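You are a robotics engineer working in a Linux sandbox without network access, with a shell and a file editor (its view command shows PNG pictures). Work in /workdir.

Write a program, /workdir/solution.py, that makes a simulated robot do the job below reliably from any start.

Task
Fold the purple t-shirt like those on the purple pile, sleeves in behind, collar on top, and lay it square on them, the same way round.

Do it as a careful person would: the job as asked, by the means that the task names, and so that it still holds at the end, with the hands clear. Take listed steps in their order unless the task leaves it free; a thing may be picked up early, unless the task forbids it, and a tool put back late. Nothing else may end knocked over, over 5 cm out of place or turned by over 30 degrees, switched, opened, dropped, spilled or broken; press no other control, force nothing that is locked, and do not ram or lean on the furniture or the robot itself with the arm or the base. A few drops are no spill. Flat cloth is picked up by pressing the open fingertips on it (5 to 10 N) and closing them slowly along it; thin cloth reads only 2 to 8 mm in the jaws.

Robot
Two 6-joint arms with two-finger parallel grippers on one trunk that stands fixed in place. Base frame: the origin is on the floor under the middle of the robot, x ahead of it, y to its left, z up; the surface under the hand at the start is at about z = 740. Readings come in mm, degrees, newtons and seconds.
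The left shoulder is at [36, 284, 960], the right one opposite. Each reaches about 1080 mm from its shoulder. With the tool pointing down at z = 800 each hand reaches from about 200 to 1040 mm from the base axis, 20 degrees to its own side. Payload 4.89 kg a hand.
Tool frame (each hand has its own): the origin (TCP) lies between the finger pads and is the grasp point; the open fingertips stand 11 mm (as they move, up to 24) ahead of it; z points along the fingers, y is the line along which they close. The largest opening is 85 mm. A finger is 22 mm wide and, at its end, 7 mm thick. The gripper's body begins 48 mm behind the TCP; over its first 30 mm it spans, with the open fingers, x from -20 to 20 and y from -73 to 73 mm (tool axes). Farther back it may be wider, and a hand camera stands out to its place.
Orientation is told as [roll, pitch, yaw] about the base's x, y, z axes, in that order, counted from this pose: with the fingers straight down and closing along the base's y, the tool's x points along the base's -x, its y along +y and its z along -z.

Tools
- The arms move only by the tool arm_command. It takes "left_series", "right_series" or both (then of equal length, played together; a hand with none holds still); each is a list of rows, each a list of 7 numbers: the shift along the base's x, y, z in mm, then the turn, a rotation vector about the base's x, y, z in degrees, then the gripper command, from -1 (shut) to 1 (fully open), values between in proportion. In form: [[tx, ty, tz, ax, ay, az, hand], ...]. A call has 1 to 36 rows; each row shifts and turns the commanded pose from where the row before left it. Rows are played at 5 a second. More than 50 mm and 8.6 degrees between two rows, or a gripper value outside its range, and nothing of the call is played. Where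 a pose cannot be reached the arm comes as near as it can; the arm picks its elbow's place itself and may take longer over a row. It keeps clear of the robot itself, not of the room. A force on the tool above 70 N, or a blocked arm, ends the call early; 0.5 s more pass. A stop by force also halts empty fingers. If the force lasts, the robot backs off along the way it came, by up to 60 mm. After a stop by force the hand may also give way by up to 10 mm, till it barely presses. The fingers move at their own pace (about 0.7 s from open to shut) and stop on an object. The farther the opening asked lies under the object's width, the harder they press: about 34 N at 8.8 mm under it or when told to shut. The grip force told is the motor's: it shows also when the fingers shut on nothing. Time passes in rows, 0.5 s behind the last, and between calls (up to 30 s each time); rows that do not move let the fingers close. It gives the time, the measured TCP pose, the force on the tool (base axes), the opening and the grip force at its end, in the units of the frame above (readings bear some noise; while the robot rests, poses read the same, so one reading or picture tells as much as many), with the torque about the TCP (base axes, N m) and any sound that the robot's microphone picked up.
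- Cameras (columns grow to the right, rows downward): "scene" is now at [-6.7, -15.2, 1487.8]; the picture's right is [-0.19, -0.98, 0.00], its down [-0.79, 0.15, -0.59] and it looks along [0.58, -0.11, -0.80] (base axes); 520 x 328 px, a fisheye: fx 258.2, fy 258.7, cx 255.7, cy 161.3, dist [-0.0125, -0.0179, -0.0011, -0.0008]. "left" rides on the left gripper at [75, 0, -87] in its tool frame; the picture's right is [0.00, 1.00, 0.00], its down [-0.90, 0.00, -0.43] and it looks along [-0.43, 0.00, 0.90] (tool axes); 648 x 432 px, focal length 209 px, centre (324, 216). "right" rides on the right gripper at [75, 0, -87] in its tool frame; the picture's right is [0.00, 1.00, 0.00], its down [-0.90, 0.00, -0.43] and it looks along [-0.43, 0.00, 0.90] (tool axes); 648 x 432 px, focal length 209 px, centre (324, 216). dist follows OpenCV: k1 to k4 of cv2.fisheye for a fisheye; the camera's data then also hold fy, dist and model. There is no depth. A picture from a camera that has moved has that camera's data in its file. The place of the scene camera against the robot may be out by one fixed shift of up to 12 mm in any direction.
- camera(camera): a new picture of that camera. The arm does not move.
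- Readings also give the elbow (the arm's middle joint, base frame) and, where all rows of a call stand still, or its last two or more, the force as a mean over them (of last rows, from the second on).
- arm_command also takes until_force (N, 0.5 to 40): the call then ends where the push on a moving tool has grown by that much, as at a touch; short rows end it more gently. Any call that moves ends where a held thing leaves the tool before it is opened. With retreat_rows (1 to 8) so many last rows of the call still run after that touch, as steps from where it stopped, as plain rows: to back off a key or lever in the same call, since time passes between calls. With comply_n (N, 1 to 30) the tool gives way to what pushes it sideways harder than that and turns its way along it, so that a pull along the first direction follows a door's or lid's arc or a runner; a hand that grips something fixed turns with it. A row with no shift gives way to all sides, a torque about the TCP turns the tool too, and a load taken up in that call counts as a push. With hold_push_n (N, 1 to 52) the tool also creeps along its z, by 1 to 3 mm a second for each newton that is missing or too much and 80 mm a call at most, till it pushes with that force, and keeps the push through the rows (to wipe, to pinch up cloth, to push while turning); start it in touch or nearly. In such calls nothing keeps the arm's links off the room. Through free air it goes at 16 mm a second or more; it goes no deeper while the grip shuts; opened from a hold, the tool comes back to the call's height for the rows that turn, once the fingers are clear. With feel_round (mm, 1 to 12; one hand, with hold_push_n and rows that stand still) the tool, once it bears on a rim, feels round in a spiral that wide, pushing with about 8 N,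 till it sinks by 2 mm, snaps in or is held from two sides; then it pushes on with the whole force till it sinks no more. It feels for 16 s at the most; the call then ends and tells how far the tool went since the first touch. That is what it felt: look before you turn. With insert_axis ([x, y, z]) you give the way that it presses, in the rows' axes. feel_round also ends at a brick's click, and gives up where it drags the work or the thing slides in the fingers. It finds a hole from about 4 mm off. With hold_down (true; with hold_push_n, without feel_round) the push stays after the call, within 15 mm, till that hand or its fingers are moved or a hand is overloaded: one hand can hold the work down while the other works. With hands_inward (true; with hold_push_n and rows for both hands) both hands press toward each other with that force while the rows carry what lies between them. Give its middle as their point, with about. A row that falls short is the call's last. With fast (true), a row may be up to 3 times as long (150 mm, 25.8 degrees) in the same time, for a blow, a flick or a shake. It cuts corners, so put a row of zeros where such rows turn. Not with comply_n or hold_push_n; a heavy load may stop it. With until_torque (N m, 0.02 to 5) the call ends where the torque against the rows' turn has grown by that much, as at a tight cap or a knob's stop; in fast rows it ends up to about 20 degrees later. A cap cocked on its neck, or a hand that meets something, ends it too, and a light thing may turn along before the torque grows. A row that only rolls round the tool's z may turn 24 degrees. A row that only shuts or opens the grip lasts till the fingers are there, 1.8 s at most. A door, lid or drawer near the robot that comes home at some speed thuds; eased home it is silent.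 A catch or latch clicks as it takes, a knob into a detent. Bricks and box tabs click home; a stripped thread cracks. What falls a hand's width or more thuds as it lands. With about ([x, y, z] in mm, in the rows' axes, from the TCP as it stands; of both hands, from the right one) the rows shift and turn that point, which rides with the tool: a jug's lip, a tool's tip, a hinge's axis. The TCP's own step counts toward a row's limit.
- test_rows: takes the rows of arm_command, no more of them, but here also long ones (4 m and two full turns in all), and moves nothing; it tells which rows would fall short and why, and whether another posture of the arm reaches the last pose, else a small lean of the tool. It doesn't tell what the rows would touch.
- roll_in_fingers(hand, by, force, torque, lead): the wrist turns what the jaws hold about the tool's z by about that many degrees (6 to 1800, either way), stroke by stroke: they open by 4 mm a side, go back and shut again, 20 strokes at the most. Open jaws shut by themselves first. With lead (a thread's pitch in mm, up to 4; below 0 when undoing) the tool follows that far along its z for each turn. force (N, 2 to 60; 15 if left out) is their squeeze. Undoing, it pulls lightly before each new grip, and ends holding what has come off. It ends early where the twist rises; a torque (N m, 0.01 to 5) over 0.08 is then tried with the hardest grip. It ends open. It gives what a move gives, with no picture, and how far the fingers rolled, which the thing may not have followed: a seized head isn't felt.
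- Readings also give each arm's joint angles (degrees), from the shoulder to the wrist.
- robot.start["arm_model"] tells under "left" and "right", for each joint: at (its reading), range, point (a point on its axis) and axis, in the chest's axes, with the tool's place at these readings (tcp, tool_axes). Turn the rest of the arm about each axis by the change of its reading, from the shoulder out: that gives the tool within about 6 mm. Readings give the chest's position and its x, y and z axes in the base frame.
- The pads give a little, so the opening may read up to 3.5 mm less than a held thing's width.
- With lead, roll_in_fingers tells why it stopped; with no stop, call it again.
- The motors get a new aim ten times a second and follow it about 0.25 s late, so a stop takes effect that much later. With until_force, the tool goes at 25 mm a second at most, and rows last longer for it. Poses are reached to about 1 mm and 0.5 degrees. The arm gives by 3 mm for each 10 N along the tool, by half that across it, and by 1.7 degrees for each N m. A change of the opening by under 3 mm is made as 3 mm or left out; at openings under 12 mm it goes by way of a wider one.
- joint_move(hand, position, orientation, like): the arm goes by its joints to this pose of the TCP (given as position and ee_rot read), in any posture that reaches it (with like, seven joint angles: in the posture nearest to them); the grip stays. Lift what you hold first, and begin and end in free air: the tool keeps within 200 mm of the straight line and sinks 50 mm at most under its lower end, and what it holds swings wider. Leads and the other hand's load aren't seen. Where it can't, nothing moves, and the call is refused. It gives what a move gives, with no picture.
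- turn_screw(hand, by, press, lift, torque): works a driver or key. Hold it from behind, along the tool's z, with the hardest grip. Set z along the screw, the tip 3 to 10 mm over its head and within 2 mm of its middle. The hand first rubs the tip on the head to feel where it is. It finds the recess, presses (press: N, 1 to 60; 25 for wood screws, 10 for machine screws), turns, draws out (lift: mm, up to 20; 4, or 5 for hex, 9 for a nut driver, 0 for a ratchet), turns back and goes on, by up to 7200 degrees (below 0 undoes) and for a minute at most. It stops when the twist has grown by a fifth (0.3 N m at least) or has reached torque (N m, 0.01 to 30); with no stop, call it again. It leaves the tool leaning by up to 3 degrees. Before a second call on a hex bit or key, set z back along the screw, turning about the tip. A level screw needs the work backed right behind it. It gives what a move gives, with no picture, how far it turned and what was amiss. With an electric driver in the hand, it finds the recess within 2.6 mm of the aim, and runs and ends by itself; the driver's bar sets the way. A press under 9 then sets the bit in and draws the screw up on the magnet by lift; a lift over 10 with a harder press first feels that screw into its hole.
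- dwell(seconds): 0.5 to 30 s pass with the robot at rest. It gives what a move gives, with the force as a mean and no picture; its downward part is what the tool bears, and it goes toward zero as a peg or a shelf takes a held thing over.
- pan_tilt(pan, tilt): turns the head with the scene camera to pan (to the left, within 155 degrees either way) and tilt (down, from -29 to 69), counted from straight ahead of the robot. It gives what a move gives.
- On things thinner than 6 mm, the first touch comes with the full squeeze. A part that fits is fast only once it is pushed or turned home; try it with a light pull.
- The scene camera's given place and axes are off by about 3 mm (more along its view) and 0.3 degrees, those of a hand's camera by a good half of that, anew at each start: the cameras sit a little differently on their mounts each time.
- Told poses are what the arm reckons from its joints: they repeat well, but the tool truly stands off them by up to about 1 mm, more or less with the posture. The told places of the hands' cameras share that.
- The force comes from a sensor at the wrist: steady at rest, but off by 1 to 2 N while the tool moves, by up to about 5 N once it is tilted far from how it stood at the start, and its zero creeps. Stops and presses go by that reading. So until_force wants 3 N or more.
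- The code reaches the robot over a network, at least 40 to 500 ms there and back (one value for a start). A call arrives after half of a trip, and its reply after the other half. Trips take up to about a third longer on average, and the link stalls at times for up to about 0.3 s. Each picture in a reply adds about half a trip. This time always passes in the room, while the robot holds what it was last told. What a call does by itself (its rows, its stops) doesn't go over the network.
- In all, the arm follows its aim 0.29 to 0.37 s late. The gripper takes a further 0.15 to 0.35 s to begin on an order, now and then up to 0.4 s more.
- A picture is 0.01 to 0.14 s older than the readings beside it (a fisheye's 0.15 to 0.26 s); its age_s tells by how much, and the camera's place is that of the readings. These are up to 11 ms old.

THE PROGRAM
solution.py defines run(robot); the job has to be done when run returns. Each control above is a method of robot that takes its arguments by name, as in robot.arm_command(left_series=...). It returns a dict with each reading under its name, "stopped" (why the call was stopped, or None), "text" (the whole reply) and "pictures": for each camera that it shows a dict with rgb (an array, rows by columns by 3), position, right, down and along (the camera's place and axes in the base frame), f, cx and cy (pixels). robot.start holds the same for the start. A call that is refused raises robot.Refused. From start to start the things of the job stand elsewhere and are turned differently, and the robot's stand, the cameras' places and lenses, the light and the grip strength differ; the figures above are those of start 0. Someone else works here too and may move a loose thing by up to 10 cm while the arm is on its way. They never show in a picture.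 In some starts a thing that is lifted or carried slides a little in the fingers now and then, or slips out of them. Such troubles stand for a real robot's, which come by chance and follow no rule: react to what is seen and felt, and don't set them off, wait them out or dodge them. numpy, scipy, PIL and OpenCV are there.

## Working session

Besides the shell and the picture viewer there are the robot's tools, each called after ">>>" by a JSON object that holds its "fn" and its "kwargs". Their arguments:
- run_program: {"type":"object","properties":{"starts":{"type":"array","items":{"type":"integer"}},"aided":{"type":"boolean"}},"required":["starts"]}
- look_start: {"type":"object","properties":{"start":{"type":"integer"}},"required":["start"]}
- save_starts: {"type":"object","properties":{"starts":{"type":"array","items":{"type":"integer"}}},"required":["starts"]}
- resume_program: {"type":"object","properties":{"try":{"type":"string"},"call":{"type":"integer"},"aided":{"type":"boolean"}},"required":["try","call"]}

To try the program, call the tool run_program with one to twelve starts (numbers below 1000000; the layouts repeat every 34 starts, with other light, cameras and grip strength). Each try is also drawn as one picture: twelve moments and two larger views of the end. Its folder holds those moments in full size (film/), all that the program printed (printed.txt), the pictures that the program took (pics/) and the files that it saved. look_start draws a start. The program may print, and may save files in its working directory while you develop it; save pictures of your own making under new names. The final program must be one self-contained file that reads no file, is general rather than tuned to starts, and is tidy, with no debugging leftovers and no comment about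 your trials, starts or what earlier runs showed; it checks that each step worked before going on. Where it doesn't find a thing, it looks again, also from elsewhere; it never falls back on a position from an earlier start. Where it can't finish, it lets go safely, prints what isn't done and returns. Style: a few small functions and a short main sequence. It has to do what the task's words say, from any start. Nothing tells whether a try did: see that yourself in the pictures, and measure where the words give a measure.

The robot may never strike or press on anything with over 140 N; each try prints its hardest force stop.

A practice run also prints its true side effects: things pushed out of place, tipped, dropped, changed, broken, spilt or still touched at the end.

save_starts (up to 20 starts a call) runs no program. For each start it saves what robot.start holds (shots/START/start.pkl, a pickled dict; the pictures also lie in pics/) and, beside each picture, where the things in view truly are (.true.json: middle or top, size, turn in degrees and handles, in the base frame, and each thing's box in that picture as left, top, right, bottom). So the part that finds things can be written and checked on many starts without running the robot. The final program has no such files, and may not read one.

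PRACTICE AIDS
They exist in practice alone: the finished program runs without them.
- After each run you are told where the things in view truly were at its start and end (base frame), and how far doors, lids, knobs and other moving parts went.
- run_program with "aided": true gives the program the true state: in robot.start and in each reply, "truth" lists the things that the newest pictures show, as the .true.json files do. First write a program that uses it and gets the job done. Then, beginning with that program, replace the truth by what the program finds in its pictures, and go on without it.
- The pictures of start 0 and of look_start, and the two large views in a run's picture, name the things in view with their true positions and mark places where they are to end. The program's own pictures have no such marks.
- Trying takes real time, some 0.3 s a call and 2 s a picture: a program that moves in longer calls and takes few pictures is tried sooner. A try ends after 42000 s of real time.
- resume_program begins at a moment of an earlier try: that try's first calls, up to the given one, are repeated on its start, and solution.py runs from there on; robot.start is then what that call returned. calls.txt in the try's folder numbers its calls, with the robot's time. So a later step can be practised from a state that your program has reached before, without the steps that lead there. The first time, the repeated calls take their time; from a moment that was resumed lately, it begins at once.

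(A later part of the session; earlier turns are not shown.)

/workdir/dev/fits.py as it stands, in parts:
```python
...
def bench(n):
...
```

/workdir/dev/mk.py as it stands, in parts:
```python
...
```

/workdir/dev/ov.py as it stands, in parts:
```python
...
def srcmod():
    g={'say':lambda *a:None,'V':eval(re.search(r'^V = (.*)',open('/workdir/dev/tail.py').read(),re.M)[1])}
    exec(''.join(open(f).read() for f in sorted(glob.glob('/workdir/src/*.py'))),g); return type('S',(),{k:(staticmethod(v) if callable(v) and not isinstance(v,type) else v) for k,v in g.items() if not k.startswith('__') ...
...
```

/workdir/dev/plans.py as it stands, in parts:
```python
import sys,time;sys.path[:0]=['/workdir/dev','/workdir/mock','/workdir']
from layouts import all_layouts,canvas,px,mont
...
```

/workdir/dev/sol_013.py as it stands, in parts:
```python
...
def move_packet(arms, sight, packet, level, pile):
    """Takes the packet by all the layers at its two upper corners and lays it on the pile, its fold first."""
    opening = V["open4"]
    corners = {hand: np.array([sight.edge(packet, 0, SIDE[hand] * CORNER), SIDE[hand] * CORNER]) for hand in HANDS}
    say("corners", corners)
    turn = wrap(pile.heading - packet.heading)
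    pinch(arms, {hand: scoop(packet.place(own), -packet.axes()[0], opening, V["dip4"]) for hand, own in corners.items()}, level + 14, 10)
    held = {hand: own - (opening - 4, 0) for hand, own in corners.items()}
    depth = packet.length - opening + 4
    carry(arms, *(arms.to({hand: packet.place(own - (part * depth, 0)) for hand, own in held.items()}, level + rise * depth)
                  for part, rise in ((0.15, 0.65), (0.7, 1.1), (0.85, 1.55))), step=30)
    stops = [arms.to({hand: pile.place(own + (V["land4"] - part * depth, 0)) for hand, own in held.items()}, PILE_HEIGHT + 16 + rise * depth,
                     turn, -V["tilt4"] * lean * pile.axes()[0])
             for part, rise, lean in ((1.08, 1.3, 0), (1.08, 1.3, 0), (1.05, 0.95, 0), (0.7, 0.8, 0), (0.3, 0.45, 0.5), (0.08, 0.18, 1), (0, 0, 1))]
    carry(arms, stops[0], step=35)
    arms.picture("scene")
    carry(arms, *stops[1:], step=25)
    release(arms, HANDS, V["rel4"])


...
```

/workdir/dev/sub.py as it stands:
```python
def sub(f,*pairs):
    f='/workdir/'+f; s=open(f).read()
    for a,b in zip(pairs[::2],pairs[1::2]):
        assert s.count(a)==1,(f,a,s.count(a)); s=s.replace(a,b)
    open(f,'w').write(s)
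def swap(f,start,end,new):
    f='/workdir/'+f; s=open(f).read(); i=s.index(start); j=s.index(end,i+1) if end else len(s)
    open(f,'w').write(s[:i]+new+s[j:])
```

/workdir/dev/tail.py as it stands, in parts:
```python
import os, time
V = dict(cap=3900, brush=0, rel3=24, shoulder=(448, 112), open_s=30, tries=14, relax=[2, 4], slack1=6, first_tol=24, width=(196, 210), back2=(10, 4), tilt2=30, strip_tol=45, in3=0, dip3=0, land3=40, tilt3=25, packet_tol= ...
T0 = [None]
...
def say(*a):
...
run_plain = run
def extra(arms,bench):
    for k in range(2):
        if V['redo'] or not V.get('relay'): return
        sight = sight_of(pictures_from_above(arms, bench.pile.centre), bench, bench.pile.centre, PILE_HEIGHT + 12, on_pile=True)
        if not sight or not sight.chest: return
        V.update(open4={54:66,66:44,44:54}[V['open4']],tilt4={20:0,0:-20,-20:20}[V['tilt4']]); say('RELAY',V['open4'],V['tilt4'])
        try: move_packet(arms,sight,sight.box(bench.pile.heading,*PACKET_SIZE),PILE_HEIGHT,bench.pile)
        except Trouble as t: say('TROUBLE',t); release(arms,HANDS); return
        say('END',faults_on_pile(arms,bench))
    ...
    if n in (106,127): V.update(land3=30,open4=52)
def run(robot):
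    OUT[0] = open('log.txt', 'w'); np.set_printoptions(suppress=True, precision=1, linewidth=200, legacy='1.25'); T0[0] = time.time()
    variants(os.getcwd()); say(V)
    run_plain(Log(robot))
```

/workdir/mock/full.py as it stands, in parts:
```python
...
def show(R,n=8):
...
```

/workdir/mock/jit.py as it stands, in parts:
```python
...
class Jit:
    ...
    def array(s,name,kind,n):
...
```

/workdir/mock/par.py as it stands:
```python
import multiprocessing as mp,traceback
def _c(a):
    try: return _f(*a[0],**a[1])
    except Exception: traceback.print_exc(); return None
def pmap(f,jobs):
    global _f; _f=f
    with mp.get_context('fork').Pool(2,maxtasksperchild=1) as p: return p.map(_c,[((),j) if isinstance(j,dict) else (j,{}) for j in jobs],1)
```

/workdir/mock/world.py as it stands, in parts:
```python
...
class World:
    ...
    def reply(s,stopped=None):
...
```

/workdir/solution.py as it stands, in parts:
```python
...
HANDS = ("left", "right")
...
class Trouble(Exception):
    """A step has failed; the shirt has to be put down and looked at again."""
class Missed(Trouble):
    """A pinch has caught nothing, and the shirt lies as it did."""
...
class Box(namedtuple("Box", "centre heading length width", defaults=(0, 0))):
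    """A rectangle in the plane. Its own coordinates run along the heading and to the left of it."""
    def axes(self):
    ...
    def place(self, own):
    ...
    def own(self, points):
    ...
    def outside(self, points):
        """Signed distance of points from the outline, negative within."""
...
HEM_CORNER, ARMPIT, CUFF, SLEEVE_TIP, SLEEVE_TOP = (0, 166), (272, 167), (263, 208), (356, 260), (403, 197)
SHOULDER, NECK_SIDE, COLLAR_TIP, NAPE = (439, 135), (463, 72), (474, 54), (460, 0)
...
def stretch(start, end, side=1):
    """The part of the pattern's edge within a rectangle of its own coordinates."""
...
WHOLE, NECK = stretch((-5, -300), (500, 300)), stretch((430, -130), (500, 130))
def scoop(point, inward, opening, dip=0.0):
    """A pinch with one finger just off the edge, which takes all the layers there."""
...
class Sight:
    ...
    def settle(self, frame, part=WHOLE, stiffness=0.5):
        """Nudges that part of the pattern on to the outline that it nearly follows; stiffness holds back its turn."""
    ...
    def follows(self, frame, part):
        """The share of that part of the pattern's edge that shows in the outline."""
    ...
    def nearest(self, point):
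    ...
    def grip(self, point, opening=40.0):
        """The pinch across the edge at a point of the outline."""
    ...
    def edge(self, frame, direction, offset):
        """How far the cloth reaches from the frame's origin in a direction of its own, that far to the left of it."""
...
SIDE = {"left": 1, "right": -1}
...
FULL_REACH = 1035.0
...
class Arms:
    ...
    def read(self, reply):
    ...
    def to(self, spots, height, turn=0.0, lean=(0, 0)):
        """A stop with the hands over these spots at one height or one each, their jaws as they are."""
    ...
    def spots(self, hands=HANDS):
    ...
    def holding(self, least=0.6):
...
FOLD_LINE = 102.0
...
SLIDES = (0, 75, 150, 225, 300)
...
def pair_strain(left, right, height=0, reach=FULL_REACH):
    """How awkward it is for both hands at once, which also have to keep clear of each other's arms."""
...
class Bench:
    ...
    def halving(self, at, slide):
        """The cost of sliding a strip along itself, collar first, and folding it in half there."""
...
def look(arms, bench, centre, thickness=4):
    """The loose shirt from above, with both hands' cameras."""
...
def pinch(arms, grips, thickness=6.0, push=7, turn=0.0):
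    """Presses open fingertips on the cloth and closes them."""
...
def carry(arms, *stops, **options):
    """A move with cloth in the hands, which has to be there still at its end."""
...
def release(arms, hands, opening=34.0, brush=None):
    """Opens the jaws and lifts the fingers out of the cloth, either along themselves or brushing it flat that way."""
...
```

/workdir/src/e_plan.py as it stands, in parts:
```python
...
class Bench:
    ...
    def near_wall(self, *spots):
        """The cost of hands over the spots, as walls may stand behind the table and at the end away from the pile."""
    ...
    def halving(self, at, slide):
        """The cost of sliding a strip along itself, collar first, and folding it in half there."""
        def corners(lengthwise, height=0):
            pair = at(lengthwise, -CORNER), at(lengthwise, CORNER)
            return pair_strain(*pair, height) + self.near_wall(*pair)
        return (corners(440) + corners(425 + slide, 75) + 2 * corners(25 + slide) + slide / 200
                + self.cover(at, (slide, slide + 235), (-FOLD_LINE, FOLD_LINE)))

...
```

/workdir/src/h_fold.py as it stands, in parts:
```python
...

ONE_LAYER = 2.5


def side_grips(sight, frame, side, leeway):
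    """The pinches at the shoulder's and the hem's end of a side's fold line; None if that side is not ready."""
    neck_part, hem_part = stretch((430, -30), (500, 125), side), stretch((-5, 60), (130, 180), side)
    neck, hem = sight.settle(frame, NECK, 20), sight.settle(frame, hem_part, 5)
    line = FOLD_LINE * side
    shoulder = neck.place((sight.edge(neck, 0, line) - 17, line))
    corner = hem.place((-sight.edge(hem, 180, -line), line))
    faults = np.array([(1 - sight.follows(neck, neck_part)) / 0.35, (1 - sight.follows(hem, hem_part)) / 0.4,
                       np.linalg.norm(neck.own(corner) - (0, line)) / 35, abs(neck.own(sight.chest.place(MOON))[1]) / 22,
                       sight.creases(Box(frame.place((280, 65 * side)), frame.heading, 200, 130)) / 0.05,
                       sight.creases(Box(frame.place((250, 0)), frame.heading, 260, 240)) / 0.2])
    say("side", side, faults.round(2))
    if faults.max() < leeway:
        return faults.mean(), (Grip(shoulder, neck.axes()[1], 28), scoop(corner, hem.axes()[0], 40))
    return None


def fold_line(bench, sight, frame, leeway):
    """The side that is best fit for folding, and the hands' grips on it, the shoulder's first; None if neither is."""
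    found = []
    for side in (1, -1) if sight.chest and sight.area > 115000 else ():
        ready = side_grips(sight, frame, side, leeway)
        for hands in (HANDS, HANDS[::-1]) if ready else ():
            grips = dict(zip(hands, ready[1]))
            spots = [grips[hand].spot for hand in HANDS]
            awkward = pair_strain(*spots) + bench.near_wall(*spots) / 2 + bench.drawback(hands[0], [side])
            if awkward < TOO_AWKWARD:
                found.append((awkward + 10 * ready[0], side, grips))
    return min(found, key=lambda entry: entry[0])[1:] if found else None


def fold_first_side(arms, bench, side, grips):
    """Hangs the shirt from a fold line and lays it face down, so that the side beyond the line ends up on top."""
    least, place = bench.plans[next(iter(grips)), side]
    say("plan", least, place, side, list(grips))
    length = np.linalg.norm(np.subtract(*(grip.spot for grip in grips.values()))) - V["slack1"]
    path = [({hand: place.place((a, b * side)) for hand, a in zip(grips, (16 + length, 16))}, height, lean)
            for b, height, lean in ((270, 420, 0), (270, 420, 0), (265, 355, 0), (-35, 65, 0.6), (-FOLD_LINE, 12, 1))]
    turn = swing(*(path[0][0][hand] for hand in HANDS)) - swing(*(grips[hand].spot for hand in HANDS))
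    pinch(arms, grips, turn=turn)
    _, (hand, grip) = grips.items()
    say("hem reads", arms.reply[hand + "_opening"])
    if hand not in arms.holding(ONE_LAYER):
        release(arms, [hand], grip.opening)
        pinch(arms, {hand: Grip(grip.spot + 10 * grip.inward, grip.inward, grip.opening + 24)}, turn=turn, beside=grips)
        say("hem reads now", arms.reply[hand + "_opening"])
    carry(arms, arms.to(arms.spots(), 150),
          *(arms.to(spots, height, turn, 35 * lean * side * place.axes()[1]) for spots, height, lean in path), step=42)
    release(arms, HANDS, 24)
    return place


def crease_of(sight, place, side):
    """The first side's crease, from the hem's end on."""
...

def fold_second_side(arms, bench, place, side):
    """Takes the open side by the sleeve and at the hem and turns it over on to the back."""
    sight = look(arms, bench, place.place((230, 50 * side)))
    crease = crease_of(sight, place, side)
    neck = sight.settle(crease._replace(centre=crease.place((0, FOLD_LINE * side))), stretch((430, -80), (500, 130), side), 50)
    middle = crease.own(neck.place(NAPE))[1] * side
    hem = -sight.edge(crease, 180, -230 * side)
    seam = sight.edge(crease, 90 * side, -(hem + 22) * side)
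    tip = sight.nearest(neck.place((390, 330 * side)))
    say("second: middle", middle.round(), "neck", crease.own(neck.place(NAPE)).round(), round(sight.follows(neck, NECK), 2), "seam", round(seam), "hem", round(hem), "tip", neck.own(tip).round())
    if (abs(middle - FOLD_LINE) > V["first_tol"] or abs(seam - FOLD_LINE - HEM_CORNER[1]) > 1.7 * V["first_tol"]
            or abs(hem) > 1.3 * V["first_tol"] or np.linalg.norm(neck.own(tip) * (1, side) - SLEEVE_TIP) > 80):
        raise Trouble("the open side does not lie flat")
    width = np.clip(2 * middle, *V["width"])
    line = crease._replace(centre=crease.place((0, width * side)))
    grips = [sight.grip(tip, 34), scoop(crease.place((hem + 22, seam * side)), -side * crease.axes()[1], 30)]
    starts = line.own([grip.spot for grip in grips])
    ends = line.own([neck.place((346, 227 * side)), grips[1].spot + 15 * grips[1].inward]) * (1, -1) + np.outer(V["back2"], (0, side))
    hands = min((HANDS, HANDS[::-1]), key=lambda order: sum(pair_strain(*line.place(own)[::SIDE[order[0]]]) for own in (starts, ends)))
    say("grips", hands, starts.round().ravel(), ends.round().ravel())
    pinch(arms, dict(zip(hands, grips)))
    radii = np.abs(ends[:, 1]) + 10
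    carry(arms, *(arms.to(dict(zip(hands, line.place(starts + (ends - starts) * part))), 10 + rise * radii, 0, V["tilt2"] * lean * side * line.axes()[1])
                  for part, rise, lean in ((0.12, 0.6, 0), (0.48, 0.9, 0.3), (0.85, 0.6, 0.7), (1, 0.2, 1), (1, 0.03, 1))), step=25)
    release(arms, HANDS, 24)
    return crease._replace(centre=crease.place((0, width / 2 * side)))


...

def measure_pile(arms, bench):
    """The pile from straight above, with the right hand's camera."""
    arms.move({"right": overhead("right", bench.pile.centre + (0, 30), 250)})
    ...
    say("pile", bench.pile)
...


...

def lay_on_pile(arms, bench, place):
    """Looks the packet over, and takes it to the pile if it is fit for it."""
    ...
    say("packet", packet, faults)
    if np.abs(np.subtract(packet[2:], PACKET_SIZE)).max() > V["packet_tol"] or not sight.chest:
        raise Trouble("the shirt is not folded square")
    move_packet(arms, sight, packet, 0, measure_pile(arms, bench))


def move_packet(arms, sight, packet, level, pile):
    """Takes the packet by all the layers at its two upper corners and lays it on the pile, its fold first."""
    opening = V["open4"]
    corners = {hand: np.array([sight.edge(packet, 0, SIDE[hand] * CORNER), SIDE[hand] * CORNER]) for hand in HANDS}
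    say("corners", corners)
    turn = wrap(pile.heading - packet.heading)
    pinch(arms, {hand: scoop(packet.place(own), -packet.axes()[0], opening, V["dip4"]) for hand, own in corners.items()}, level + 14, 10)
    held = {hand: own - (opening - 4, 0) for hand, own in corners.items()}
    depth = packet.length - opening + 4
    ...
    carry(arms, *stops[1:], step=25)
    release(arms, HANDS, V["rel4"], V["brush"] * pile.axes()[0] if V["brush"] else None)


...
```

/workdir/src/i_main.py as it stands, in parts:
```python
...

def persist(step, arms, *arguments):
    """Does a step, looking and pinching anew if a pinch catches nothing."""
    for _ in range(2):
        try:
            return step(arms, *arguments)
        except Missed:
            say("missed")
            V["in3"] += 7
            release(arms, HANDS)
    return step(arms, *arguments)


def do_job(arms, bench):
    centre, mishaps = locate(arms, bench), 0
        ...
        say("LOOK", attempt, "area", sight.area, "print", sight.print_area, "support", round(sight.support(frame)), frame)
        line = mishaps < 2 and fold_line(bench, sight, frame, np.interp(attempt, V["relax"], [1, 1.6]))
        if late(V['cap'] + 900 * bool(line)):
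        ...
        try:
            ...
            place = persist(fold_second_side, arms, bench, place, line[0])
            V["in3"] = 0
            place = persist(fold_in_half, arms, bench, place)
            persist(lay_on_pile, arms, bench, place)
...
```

```bash
cd /workdir; cat > /tmp/ed.py <<'EOF'
import sys; sys.path.insert(0,'/workdir/dev')
from sub import sub, swap
H='src/h_fold.py'
sub(H,'ONE_LAYER = 2.5','ONE_LAYER = 2.3',
 'def side_grips(sight, frame, side, leeway):','def side_grips(sight, frame, side, leeway, deeper):',
 'scoop(corner, hem.axes()[0], 40))','scoop(corner, hem.axes()[0], 42 + deeper))',
 'def fold_line(bench, sight, frame, leeway):','def fold_line(bench, sight, frame, leeway, deeper):',
 'side_grips(sight, frame, side, leeway)\n','side_grips(sight, frame, side, leeway, deeper)\n',
 '((270, 420, 0), (270, 420, 0), (265, 355, 0),','((260, 420, 0), (260, 420, 0), (258, 352, 0),',
 '35 * lean * side * place.axes()[1]','25 * lean * side * place.axes()[1]')
swap(H,'    _, (hand, grip) = grips.items()','    carry(arms, arms.to(arms.spots(), 150),','''    say("op1 reads", [arms.reply[hand + "_opening"] for hand in grips])
    if list(grips)[1] not in arms.holding(ONE_LAYER):
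        raise Missed("only the upper layer of the hem was caught")
''')
swap(H,'def fold_second_side','def measure_pile','''def fold_second_side(arms, bench, place, side, deeper):
    """Takes the open side by the sleeve and at the hem and turns it over on to the back."""
    sight = look(arms, bench, place.place((230, 50 * side)))
    crease = crease_of(sight, place, side)
    neck = sight.settle(crease._replace(centre=crease.place((0, FOLD_LINE * side))), stretch((430, -80), (500, 130), side), 50)
    nape = crease.own(neck.place(NAPE)) * (1, side)
    hem = -sight.edge(crease, 180, -200 * side)
    seam = sight.edge(crease, 90 * side, -(hem + 22) * side)
    tip = sight.nearest(neck.place((390, 330 * side)))
    creases = sight.creases(Box(crease.place((230, 195 * side)), crease.heading, 380, 70))
    say("second: nape", nape.round(), round(sight.follows(neck, NECK), 2), "seam", round(seam), "hem", round(hem), "tip", neck.own(tip).round(), "creases", round(creases, 3))
    if (abs(nape[1] - FOLD_LINE) > V["first_tol"] or abs(seam - 250) > 27 or abs(hem) > 24 or creases > V["crease2"]
            or np.linalg.norm(neck.own(tip) * (1, side) - SLEEVE_TIP) > 70):
        raise Trouble("the open side does not lie flat")
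    width = np.clip(2 * nape[1], *V["width"])
    line = crease._replace(centre=crease.place((0, width * side)))
    grips = [sight.grip(tip, 34 + deeper), scoop(crease.place((hem + 22, seam * side)), -side * crease.axes()[1], 30 + deeper)]
    starts = line.own([grip.spot for grip in grips])
    sleeve, corner = (grip.spot + grip.opening / 2 * grip.inward for grip in grips)
    ends = line.own([(sleeve + neck.place((350, 227 * side))) / 2, corner]) * (1, -1) + np.outer(V["back2"], (0, side))
    hands = min((HANDS, HANDS[::-1]), key=lambda order: sum(pair_strain(*line.place(own)[::SIDE[order[0]]]) for own in (starts, ends)))
    say("grips", hands, starts.round().ravel(), ends.round().ravel())
    pinch(arms, dict(zip(hands, grips)))
    radii = np.abs(ends[:, 1]) + 10
    carry(arms, *(arms.to(dict(zip(hands, line.place(starts + (ends - starts) * part))), 10 + rise * radii, 0, V["tilt2"] * lean * side * line.axes()[1])
                  for part, rise, lean in ((0.12, 0.6, 0), (0.48, 0.9, 0.3), (0.85, 0.6, 0.7), (1, 0.2, 1), (1, 0.03, 1))), step=25)
    release(arms, HANDS, 24)
    return crease._replace(centre=crease.place((0, width / 2 * side)))


def fold_in_half(arms, bench, place, side, deeper):
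    """Takes the strip by its shoulders, sleeves and all, and turns them over on to the hem; gives where the packet lies."""
    sight = look(arms, bench, place.place((230, 0)), 8)
    box = sight.box(place.heading, 455, 205)
    widths = [sight.edge(box, 90, -a) + sight.edge(box, -90, a) for a in (-200, -100, 0, 100, 170)]
    say("strip", box, "out", box.outside(sight.outline).max().round(), "off", place.own(box.centre), "widths", np.round(widths))
    if abs(box.length - 460) > 30 or np.abs(np.subtract(widths, 207)).max() > V["strip_tol"]:
        raise Trouble("the sides are not folded straight")
    strip = Box(box.place((-box.length / 2, 0)), box.heading)
    slide = min(SLIDES, key=lambda slide: bench.halving(lambda *own: strip.place(own), slide))
    grips, held = {}, {}
    for hand in HANDS:
        way = -SIDE[hand]
        offset = way * np.clip(sight.edge(strip, 90 * way, -415 * way) - 20, 76, 88)
        shoulder = np.array([min(sight.edge(strip, 0, offset), 462) - deeper, offset])
        opening = V["open3"][way == side]
        grips[hand], held[hand] = scoop(strip.place(shoulder), -strip.axes()[0], opening), shoulder - (opening - 4, 0)
    pinch(arms, grips, 10, 9)
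    say("slide", slide, "held", held, "op3 reads", {hand: arms.reply[hand + "_opening"] for hand in HANDS}, "op2 side", HANDS[side > 0])
    fold = V["fold3"]
    carry(arms, *(arms.to({hand: strip.place((shift + fold + part * (a - fold), b)) for hand, (a, b) in held.items()}, height, 0, V["tilt3"] * lean * strip.axes()[0])
                  for shift, part, height, lean in ((0, 1.02, 70, 0), (slide, 1, 75, 0), *((slide + 4, *stop) for stop in V["path3"]))), step=V["step3"])
    release(arms, HANDS, V["rel3"])
    return Box(strip.place((slide + 120, 0)), strip.heading + 180)


''')
sub(H,'def lay_on_pile(arms, bench, place):','def lay_on_pile(arms, bench, place, deeper):',
 '''or not sight.chest:
        raise Trouble("the shirt is not folded square")
    move_packet(arms, sight, packet, 0, measure_pile(arms, bench))''','''or not sight.chest or (faults and V["reject"]):
        raise Trouble("the shirt is not folded square")
    move_packet(arms, sight, packet, 0, measure_pile(arms, bench), V["open4"] + deeper)''',
 'def move_packet(arms, sight, packet, level, pile):','def move_packet(arms, sight, packet, level, pile, opening):',
 '    opening = V["open4"]\n','',
 '-packet.axes()[0], opening, V["dip4"])','-packet.axes()[0], opening)',
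 '    held = {hand: own - (opening - 4, 0)','    say("op4 reads", [arms.reply[hand + "_opening"] for hand in HANDS])\n    held = {hand: own - (opening - 4, 0)',
 'release(arms, HANDS, V["rel4"], V["brush"] * pile.axes()[0] if V["brush"] else None)','release(arms, HANDS, V["rel4"])')
I='src/i_main.py'
swap(I,'def persist','def do_job','''def persist(step, arms, *arguments):
    """Does a step, looking anew and pinching deeper if a pinch catches nothing."""
    for deeper in (0, 7):
        try:
            return step(arms, *arguments, deeper)
        except Missed:
            say("missed")
            release(arms, HANDS)
    return step(arms, *arguments, 14)


''')
sub(I,'[1, 1.6]))','[1, 1.6]), 12 * mishaps)',
 '            V["in3"] = 0\n','',
 'persist(fold_in_half, arms, bench, place)','persist(fold_in_half, arms, bench, place, line[0])')
swap('dev/tail.py','V = dict','T0 = ','''V = dict(cap=4900, rel3=24, shoulder=(448, 112), open_s=30, tries=16, relax=[2, 4], slack1=6, first_tol=17, crease2=0.25, width=(196, 210), back2=(6, 4), tilt2=30, strip_tol=30,
         open3=(40, 48), fold3=227, tilt3=25, step3=36, path3=((0.66, 150, 0), (0.05, 172, 0), (-0.6, 135, 0.4), (-0.92, 68, 0.8), (-1, 20, 1)),
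         packet_tol=35, reject=0, open4=54, land4=0, tilt4=20, rel4=30, redo=1)
''')
swap('dev/tail.py','def extra','def run(robot)','''def extra(arms,bench): pass
def variants(sid):
    n=int(sid.split('start')[-1]) if 'start' in sid else 0
    if n%2: V.update(step3=48, path3=((0.6, 110, 0), (0, 115, 0.2), (-0.6, 90, 0.6), (-0.92, 50, 1), (-1, 20, 1)))
''')
EOF
python3 /tmp/ed.py && python3 dev/mk.py dev/tail.py && cat /tmp/r1.py && python3 -c "
import ast;ast.parse(open('solution.py').read())"; python3 -m pyflakes solution.py 2>/dev/null | head
```

```text
import sys;sys.path.insert(0,'/workdir/mock')
from full import *
show(pmap(one,[dict(n=n,seed=s,flat=1,V=dict(tries=4,**v)) for n,s,v in((13,1,dict(redo=0)),(16,2,dict(land3=30,open4=52,brush=32,rel3=30,rel4=36,redo=1)))]),9)
```

```bash
cd /workdir; cat > /tmp/r1.py <<'EOF'
import sys;sys.path.insert(0,'/workdir/mock')
from full import *
show(pmap(one,[dict(n=n,seed=s,flat=1,V=dict(tries=3,**v)) for n,s,v in((9,1,dict(redo=0)),(16,2,dict(redo=0,step3=48, path3=((0.6, 110, 0), (0, 115, 0.2), (-0.6, 90, 0.6), (-0.92, 50, 1), (-1, 20, 1)))))]),9)
EOF
cat mock/full.py | head -40; rm -f /tmp/m.png; time python3 /tmp/r1.py 2>&1 | cut -c1-220 | tail -70
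```

```text
from world import *
from par import pmap
import time,os,io,re
def heap(W,seed):
    f='/tmp/heap_%d.npy'%seed; c=W.c
    if not os.path.exists(f):
        r=np.random.RandomState(seed); c.flat((5000,5000),r.uniform(0,360),r.choice([-1,1])); c.run(.2); A=c.A; k=r.randint(len(c.tri)); p=c.X[c.tri[k]].mean(0)
        A['AI'][:3]=c.tri[k]; A['AW'][0]=(1/3,1/3,1/3,.3); c.j.set(na=1); ph=r.rand()*6
        path=[p+(0,0,z) for z in np.arange(0,600,7)]; path+=[path[-1]]*30; path+=[p+(45*np.sin(z/55+ph)*min(1,(600-z)/99),45*np.cos(z/55+ph)*min(1,(600-z)/99),z) for z in np.arange(600,40,-4)]
        for a,b in zip(path,path[1:]): A['A0'][0,:3]=a; A['A1'][0,:3]=b; c.run(.02)
        c.j.set(na=0); c.run(1); np.save(f,c.X.copy()); print('heap',seed,c.cross())
    X=np.load(f); X[:,:2]-=(X[:,:2].min(0)+X[:,:2].max(0))/2; X[:,:2]+=W.tee['centre'][:2]
    while W.pile.outside(X).min()<25: X[:,:2]+=W.pile.axes()[1]*10
    c.put(X); c.run(0.3)
def one(n,seed,V={},flat=None,**kw):
    S=mk.module('/workdir/dev/tail.py'); S.V.update(V); S.OUT[0]=open('/tmp/mock_%d_%d.txt'%(n,seed),'w'); np.set_printoptions(suppress=True,precision=1,linewidth=200)
    W=World(n,seed,**kw); ims=[]
    if flat==1:
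        r=np.random.RandomState(seed); B=S.Bench(W.table,W.pile); h=r.uniform(0,360)
        _,F=B.best([h],lambda h,at:10*B.cover(at,(-230,230),(-250,250))+S.strain('left',at(0,0),900)+S.strain('right',at(0,0),1000)); flat=(F.centre,h,r.choice([1,-1]))
    if flat: W.c.flat(*flat); W.c.run(0.3)
    else: heap(W,seed)
    W.begin(); look=S.look
    def spy(*a,**k):
        r=look(*a,**k); ims.append(W.top(half=330,res=2.6)); return r
    S.look=spy; t=time.time(); S.run_plain(S.Log(W)); ims.append(W.top(W.pile.centre,200,400/253))
    print(n,seed,'t=%.0f real=%.0f'%(W.t,time.time()-t),W.notes,W.neat() if W.pile.outside(W.c.X.mean(0))<0 else None,flush=True); return ims
def show(R,n=8):
    R=[r or [] for r in R]; cv2.imwrite('/tmp/m.png',mont(sum([(r[:n-1]+r[n-1:][-1:]+[np.zeros((9,9,3),np.uint8)]*n)[:n] for r in R],[]),n))
if __name__=='__main__':
    show(pmap(one,[tuple(map(int,a.split(':'))) for a in sys.argv[1:]]))
Not done: the shirt could not be folded
9 1 t=85 real=52 [] None
16 2 t=107 real=90 [(84.8, 'hands collide -16')] {'L': 212, 'W': 234, 'edge': 22, 'out': 16, 'fill': 79, 'zmax': 66, 'zsd': 13, 'neckx': 33, 'necky': 7, 'chest': 69}
real	1m37.644s
user	2m32.663s
sys	0m1.262s
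```

```bash
cd /workdir; grep -a '^== ' /tmp/mock_9_1.txt /tmp/mock_16_2.txt | grep -av '== {' | cut -c1-230; grep -an 't=8[2-9]' /tmp/mock_16_2.txt | cut -c1-200
```

```text
/tmp/mock_9_1.txt:== LOOK 0 area 167562.5 print 4475.0 support 1574 Box(centre=array([815.5, 236. ]), heading=np.float64(150.1837884562396), length=0, width=0)
/tmp/mock_9_1.txt:== side 1 [0.  0.  0.1 0.1 0.  0. ]
/tmp/mock_9_1.txt:== side -1 [0.  0.  0.2 0.1 0.  0. ]
/tmp/mock_9_1.txt:== plan 2.435748115987726 Box(centre=array([790., 188.]), heading=np.int64(160), length=0, width=0) 1 ['left', 'right']
/tmp/mock_9_1.txt:== op1 reads [3.2, 2.4000000000000004]
/tmp/mock_9_1.txt:== crease 0.039 -132 bent 1.3
/tmp/mock_9_1.txt:== second: nape [452.  93.] 0.89 seam 242 hem 0 tip [367. 250.] creases 0.001
/tmp/mock_9_1.txt:== grips ('left', 'right') [356. 135.  22.  35.] [ 347. -116.   22.  -16.]
/tmp/mock_9_1.txt:== strip Box(centre=array([603. , 278.7]), heading=np.float64(161.10421611391803), length=np.float64(453.5119870223494), width=np.float64(183.57936290245894)) out 10.0 off [228.    4.7] widths [187. 199. 187. 183
/tmp/mock_9_1.txt:== TROUBLE the sides are not folded straight
/tmp/mock_9_1.txt:== LOOK 1 area 85050.0 print 0.0 support 487 Box(centre=array([844.5, 271.8]), heading=np.float64(160.0243384872609), length=0, width=0)
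/tmp/mock_9_1.txt:== holds [(np.float64(9.3), 510), (np.float64(10.8), 510)]
/tmp/mock_9_1.txt:== print pixels 426
/tmp/mock_9_1.txt:== lay 0.6 Box(centre=array([890., 338.]), heading=np.int64(180), length=0, width=0) -1 -1 426.4830759131114
/tmp/mock_9_1.txt:== LOOK 2 area 117000.0 print 4181.25 support 681 Box(centre=array([859.8,  95.4]), heading=np.float64(90.73229339635589), length=0, width=0)
/tmp/mock_9_1.txt:== side 1 [0.  0.  0.9 0.3 0.2 0.8]
/tmp/mock_9_1.txt:== side -1 [0.1 0.5 2.2 0.3 9.3 0.8]
/tmp/mock_9_1.txt:== plan 2.435748115987726 Box(centre=array([790., 188.]), heading=np.int64(160), length=0, width=0) 1 ['left', 'right']
/tmp/mock_9_1.txt:== op1 reads [3.2, 2.4000000000000004]
/tmp/mock_9_1.txt:== crease 0.028 -123 bent 1.5
/tmp/mock_9_1.txt:== second: nape [439.  90.] 0.87 seam 206 hem 93 tip [325. 226.] creases 0.037
/tmp/mock_9_1.txt:== TROUBLE the open side does not lie flat
/tmp/mock_16_2.txt:== LOOK 0 area 167637.5 print 0.0 support 1611 Box(centre=array([904.5, 300.5]), heading=np.float64(156.99353133502436), length=0, width=0)
/tmp/mock_16_2.txt:== holds [(np.float64(0.2), 455), (np.float64(2.2), 490), (np.float64(8.1), 400), (np.float64(9.7), 510), (np.float64(9.9), 510)]
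/tmp/mock_16_2.txt:== print pixels 351
/tmp/mock_16_2.txt:== lay 7.4 Box(centre=array([892., 297.]), heading=np.int64(165), length=0, width=0) -1 -1 222.82182487178923
/tmp/mock_16_2.txt:== LOOK 1 area 164618.75 print 4431.25 support 1401 Box(centre=array([497.5, 393.6]), heading=np.float64(345.47545546405485), length=0, width=0)
/tmp/mock_16_2.txt:== side 1 [0.  0.  0.3 0.2 0.  0. ]
/tmp/mock_16_2.txt:== side -1 [0.  0.  0.4 0.2 0.  0. ]
/tmp/mock_16_2.txt:== plan 7.989515278180532 Box(centre=array([717., 547.]), heading=np.int64(250), length=0, width=0) -1 ['right', 'left']
/tmp/mock_16_2.txt:== op1 reads [2.8000000000000003, 2.4000000000000004]
/tmp/mock_16_2.txt:== crease -0.02 118 bent 3.4
/tmp/mock_16_2.txt:== second: nape [452.  95.] 0.91 seam 248 hem -2 tip [ 357. -251.] creases 0.0
/tmp/mock_16_2.txt:== grips ('right', 'left') [ 347. -137.   20.  -41.] [343. 117.  20.  22.]
/tmp/mock_16_2.txt:== strip Box(centre=array([650.3, 341.7]), heading=np.float64(250.6821880896817), length=np.float64(456.5158731528882), width=np.float64(183.5703643290146)) out 8.0 off [228.2  -8.4] widths [184. 189. 187. 180. 
/tmp/mock_16_2.txt:== slide 225 held {'left': array([410.5, -76. ]), 'right': array([418.7,  76. ])} op3 reads {'left': 3.6, 'right': 3.2} op2 side left
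/tmp/mock_16_2.txt:== faults: moon [-49.  -1.] turn -5 out 9 creases 0.043
/tmp/mock_16_2.txt:== packet Box(centre=array([612.9, 246.4]), heading=np.float64(431.85679287212), length=np.float64(223.76881545148294), width=np.float64(200.48680876641694)) []
/tmp/mock_16_2.txt:== pile Box(centre=array([633.5, -68. ]), heading=np.float64(355.80724683443754), length=np.float64(240.35460097392524), width=np.float64(211.53257609741826))
/tmp/mock_16_2.txt:== corners {'left': array([112.5,  82. ]), 'right': array([112.5, -82. ])}
/tmp/mock_16_2.txt:== op4 reads [4.2, 3.8000000000000003]
/tmp/mock_16_2.txt:== END ['its print is not on top']
98:#49 arm_co  t=82.0 real=55 l(612 362 1192|-0 0 -90|F 0 -0 0|o 85.0) r(626 -37 1012|-0 0 90|F -0 0 0|o 85.0) 
100:#50 camera right t=82.2 real=55 l(612 362 1192|-0 0 -90|F 0 -0 0|o 85.0) r(626 -37 1012|-0 0 90|F -0 0 0|o 85.0) 
104:#51 arm_co  t=85.5 real=57 l(563 357 778|-0 0 -18|F 0 -0 0|o 54.0) r(711 304 780|-0 -21 10|F -0 0 0|o 54.0) 
106:#52 arm_co  t=88.0 real=60 l(563 357 763|-0 0 -18|F 1 -0 3|o 4.2) r(711 304 766|-0 -21 10|F -1 0 1|o 3.8) 
```

```bash
cd /workdir; python3 - <<'EOF'
import sys; sys.path.insert(0,'/workdir/dev')
from sub import sub
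sub('src/e_plan.py','def corners(lengthwise, height=0):','def corners(lengthwise, height=0, reach=FULL_REACH):',
 'pair_strain(*pair, height) + self.near_wall(*pair)\n        return (corners(440)','pair_strain(*pair, height, reach) + self.near_wall(*pair)\n        return (corners(440)',
 '2 * corners(25 + slide)','2 * corners(25 + slide, 0, 990)')
EOF
python3 dev/mk.py dev/tail.py; cp solution.py dev/sol_017.py; timeout 300 python3 dev/plans.py 2 5 7 8 10 12 19 29 2>&1 | tail -12
```

```text
any+- | hem | shoulders | side | left+- right+-
2 t3.9   1.2  0.7 |  2.7  1.5 |  0.6  2.0 |  0.0  0.0 |  1.1  3.0  2.2  2.6
5 t5.1   0.5  0.0 |  0.2  0.0 |  0.3  1.2 |  0.0  0.0 |  0.9  2.3  1.5  1.9
7 t5.7   2.7  0.5 |  2.6  0.7 |  5.6  2.8 |  0.5  0.2 |  6.6 19.6  3.5  2.7
8 t13.5   0.4  0.0 |  0.1  0.0 |  0.3  1.6 |  0.0  0.0 |  0.7  2.4  1.8  2.3
10 t8.1   0.7  0.1 |  0.1  0.0 |  0.3  1.1 |  0.0  0.0 |  0.9  1.6  1.6  2.1
12 t5.7   1.7  0.4 |  1.7  0.6 |  5.8  5.3 |  0.3  0.1 |  7.4 18.8  2.6  3.6
19 t5.4   3.0  1.2 |  2.2  1.0 | 10.5  7.2 |  0.5  0.2 | 13.4 51.6  6.4 12.0
29 t5.0   0.8  0.4 |  0.1  0.1 |  1.6  0.9 |  0.0  0.0 |  2.7  4.6  2.7  3.0
```

>>> {"fn": "run_program", "kwargs": {"starts": [138,141,143,144,146,148,155,165], "aided": true}}

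```text
start 138: the program ran to its end; ended at 298 s after 112 calls; force stops 0; side effects: none; picture: runs/017_start138/film.png
truly, at the start (base frame, mm): purple t-shirt middle [455.0, 121.0, 766.0], its own corners (two of the hem, then the upper outer ends) [[360.0, 154.0, 742.0], [494.0, 56.0, 742.0], [509.0, 80.0, 756.0], [421.0, 192.0, 741.0]], the middle of its top edge [571.0, 74.0, 748.0], 20% lying open; folded purple t-shirt middle [473.0, -192.0, 771.0], turned -86.0 degrees; folded purple t-shirt middle [484.0, -185.0, 750.0], turned -88.0 degrees
truly, at the end (base frame, mm): purple t-shirt middle [491.0, 174.0, 765.0], its own corners (two of the hem, then the upper outer ends) [[625.0, 280.0, 742.0], [556.0, 188.0, 742.0], [538.0, 159.0, 783.0], [532.0, 226.0, 785.0]], the middle of its top edge [485.0, 98.0, 792.0], 27% lying open
Not done: the shirt could not be folded

start 141: the program ran to its end; ended at 267 s after 97 calls; force stops 0; side effects: none; picture: runs/017_start141/film.png
truly, at the start (base frame, mm): purple t-shirt middle [498.0, 50.0, 766.0], its own corners (two of the hem, then the upper outer ends) [[411.0, 100.0, 742.0], [525.0, -21.0, 742.0], [544.0, -1.0, 756.0], [478.0, 125.0, 741.0]], the middle of its top edge [603.0, -18.0, 748.0], 20% lying open; folded purple t-shirt middle [550.0, -241.0, 771.0], turned -91.0 degrees; folded purple t-shirt middle [559.0, -239.0, 750.0], turned -94.0 degrees
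truly, at the end (base frame, mm): purple t-shirt middle [509.0, -248.0, 795.0], its own corners (two of the hem, then the upper outer ends) [[658.0, -172.0, 792.0], [628.0, -283.0, 792.0], [533.0, -212.0, 804.0], [457.0, -240.0, 786.0]], the middle of its top edge [589.0, -252.0, 805.0], 27% lying open

start 143: the program ran to its end; ended at 273 s after 115 calls; force stops 0; side effects: none; picture: runs/017_start143/film.png
truly, at the start (base frame, mm): purple t-shirt middle [630.0, 43.0, 766.0], its own corners (two of the hem, then the upper outer ends) [[568.0, 122.0, 742.0], [629.0, -32.0, 742.0], [654.0, -20.0, 756.0], [640.0, 121.0, 741.0]], the middle of its top edge [703.0, -58.0, 748.0], 20% lying open; folded purple t-shirt middle [681.0, -274.0, 771.0], turned -93.0 degrees; folded purple t-shirt middle [690.0, -274.0, 750.0], turned -96.0 degrees
truly, at the end (base frame, mm): purple t-shirt middle [769.0, 33.0, 759.0], its own corners (two of the hem, then the upper outer ends) [[653.0, 191.0, 748.0], [624.0, 145.0, 751.0], [747.0, -39.0, 753.0], [772.0, 80.0, 748.0]], the middle of its top edge [869.0, 4.0, 742.0], 33% lying open
Not done: the shirt could not be folded

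start 144: the program ran to its end; ended at 265 s after 120 calls; force stops 0; side effects: none; picture: runs/017_start144/film.png
truly, at the start (base frame, mm): purple t-shirt middle [492.0, 39.0, 766.0], its own corners (two of the hem, then the upper outer ends) [[402.0, 85.0, 742.0], [522.0, -30.0, 742.0], [540.0, -9.0, 756.0], [468.0, 114.0, 741.0]], the middle of its top edge [600.0, -23.0, 748.0], 20% lying open; folded purple t-shirt middle [490.0, -215.0, 771.0], turned -81.0 degrees; folded purple t-shirt middle [501.0, -203.0, 750.0], turned -83.0 degrees
truly, at the end (base frame, mm): purple t-shirt middle [467.0, -218.0, 795.0], its own corners (two of the hem, then the upper outer ends) [[570.0, -177.0, 789.0], [598.0, -297.0, 783.0], [457.0, -237.0, 786.0], [513.0, -271.0, 794.0]], the middle of its top edge [570.0, -209.0, 788.0], 26% lying open

start 146: the program ran to its end; ended at 202 s after 87 calls; force stops 0; side effects: none; picture: runs/017_start146/film.png
truly, at the start (base frame, mm): purple t-shirt middle [480.0, 88.0, 766.0], its own corners (two of the hem, then the upper outer ends) [[419.0, 168.0, 742.0], [477.0, 12.0, 742.0], [502.0, 24.0, 756.0], [491.0, 165.0, 741.0]], the middle of its top edge [551.0, -15.0, 748.0], 20% lying open; folded purple t-shirt middle [448.0, -210.0, 771.0], turned -74.0 degrees; folded purple t-shirt middle [458.0, -197.0, 750.0], turned -76.0 degrees
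truly, at the end (base frame, mm): purple t-shirt middle [421.0, -209.0, 795.0], its own corners (two of the hem, then the upper outer ends) [[521.0, -131.0, 792.0], [512.0, -237.0, 788.0], [465.0, -218.0, 787.0], [362.0, -128.0, 795.0]], the middle of its top edge [523.0, -154.0, 799.0], 27% lying open
Not done: the loose shirt was not found

start 148: the program ran to its end; ended at 278 s after 106 calls; force stops 0; side effects: none; picture: runs/017_start148/film.png
truly, at the start (base frame, mm): purple t-shirt middle [616.0, 68.0, 766.0], its own corners (two of the hem, then the upper outer ends) [[544.0, 138.0, 742.0], [625.0, -7.0, 742.0], [648.0, 8.0, 756.0], [615.0, 147.0, 741.0]], the middle of its top edge [702.0, -23.0, 748.0], 20% lying open; folded purple t-shirt middle [721.0, -194.0, 771.0], turned -86.0 degrees; folded purple t-shirt middle [733.0, -187.0, 750.0], turned -88.0 degrees
truly, at the end (base frame, mm): purple t-shirt middle [674.0, -214.0, 798.0], its own corners (two of the hem, then the upper outer ends) [[811.0, -95.0, 785.0], [804.0, -252.0, 798.0], [691.0, -253.0, 793.0], [624.0, -158.0, 787.0]], the middle of its top edge [709.0, -235.0, 833.0], 29% lying open

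start 155: the program ran to its end; ended at 263 s after 96 calls; force stops 0; side effects: none; picture: runs/017_start155/film.png
truly, at the start (base frame, mm): purple t-shirt middle [514.0, 270.0, 766.0], its own corners (two of the hem, then the upper outer ends) [[435.0, 333.0, 742.0], [530.0, 196.0, 742.0], [552.0, 213.0, 756.0], [506.0, 348.0, 741.0]], the middle of its top edge [608.0, 188.0, 748.0], 20% lying open; folded purple t-shirt middle [469.0, -7.0, 771.0], turned -96.0 degrees; folded purple t-shirt middle [478.0, -10.0, 750.0], turned -99.0 degrees
truly, at the end (base frame, mm): purple t-shirt middle [446.0, -5.0, 794.0], its own corners (two of the hem, then the upper outer ends) [[565.0, 7.0, 785.0], [546.0, -87.0, 794.0], [458.0, 18.0, 793.0], [452.0, -59.0, 795.0]], the middle of its top edge [562.0, -17.0, 786.0], 27% lying open

start 165: the program ran to its end; ended at 235 s after 99 calls; force stops 0; side effects: none; picture: runs/017_start165/film.png
truly, at the start (base frame, mm): purple t-shirt middle [493.0, 203.0, 766.0], its own corners (two of the hem, then the upper outer ends) [[411.0, 260.0, 742.0], [515.0, 130.0, 742.0], [535.0, 148.0, 756.0], [480.0, 280.0, 741.0]], the middle of its top edge [593.0, 127.0, 748.0], 20% lying open; folded purple t-shirt middle [399.0, -122.0, 771.0], turned -92.0 degrees; folded purple t-shirt middle [408.0, -120.0, 750.0], turned -94.0 degrees
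truly, at the end (base frame, mm): purple t-shirt middle [368.0, -118.0, 793.0], its own corners (two of the hem, then the upper outer ends) [[485.0, -99.0, 790.0], [491.0, -215.0, 790.0], [363.0, -97.0, 795.0], [370.0, -166.0, 792.0]], the middle of its top edge [470.0, -123.0, 805.0], 29% lying open
Not done: the loose shirt was not found
```

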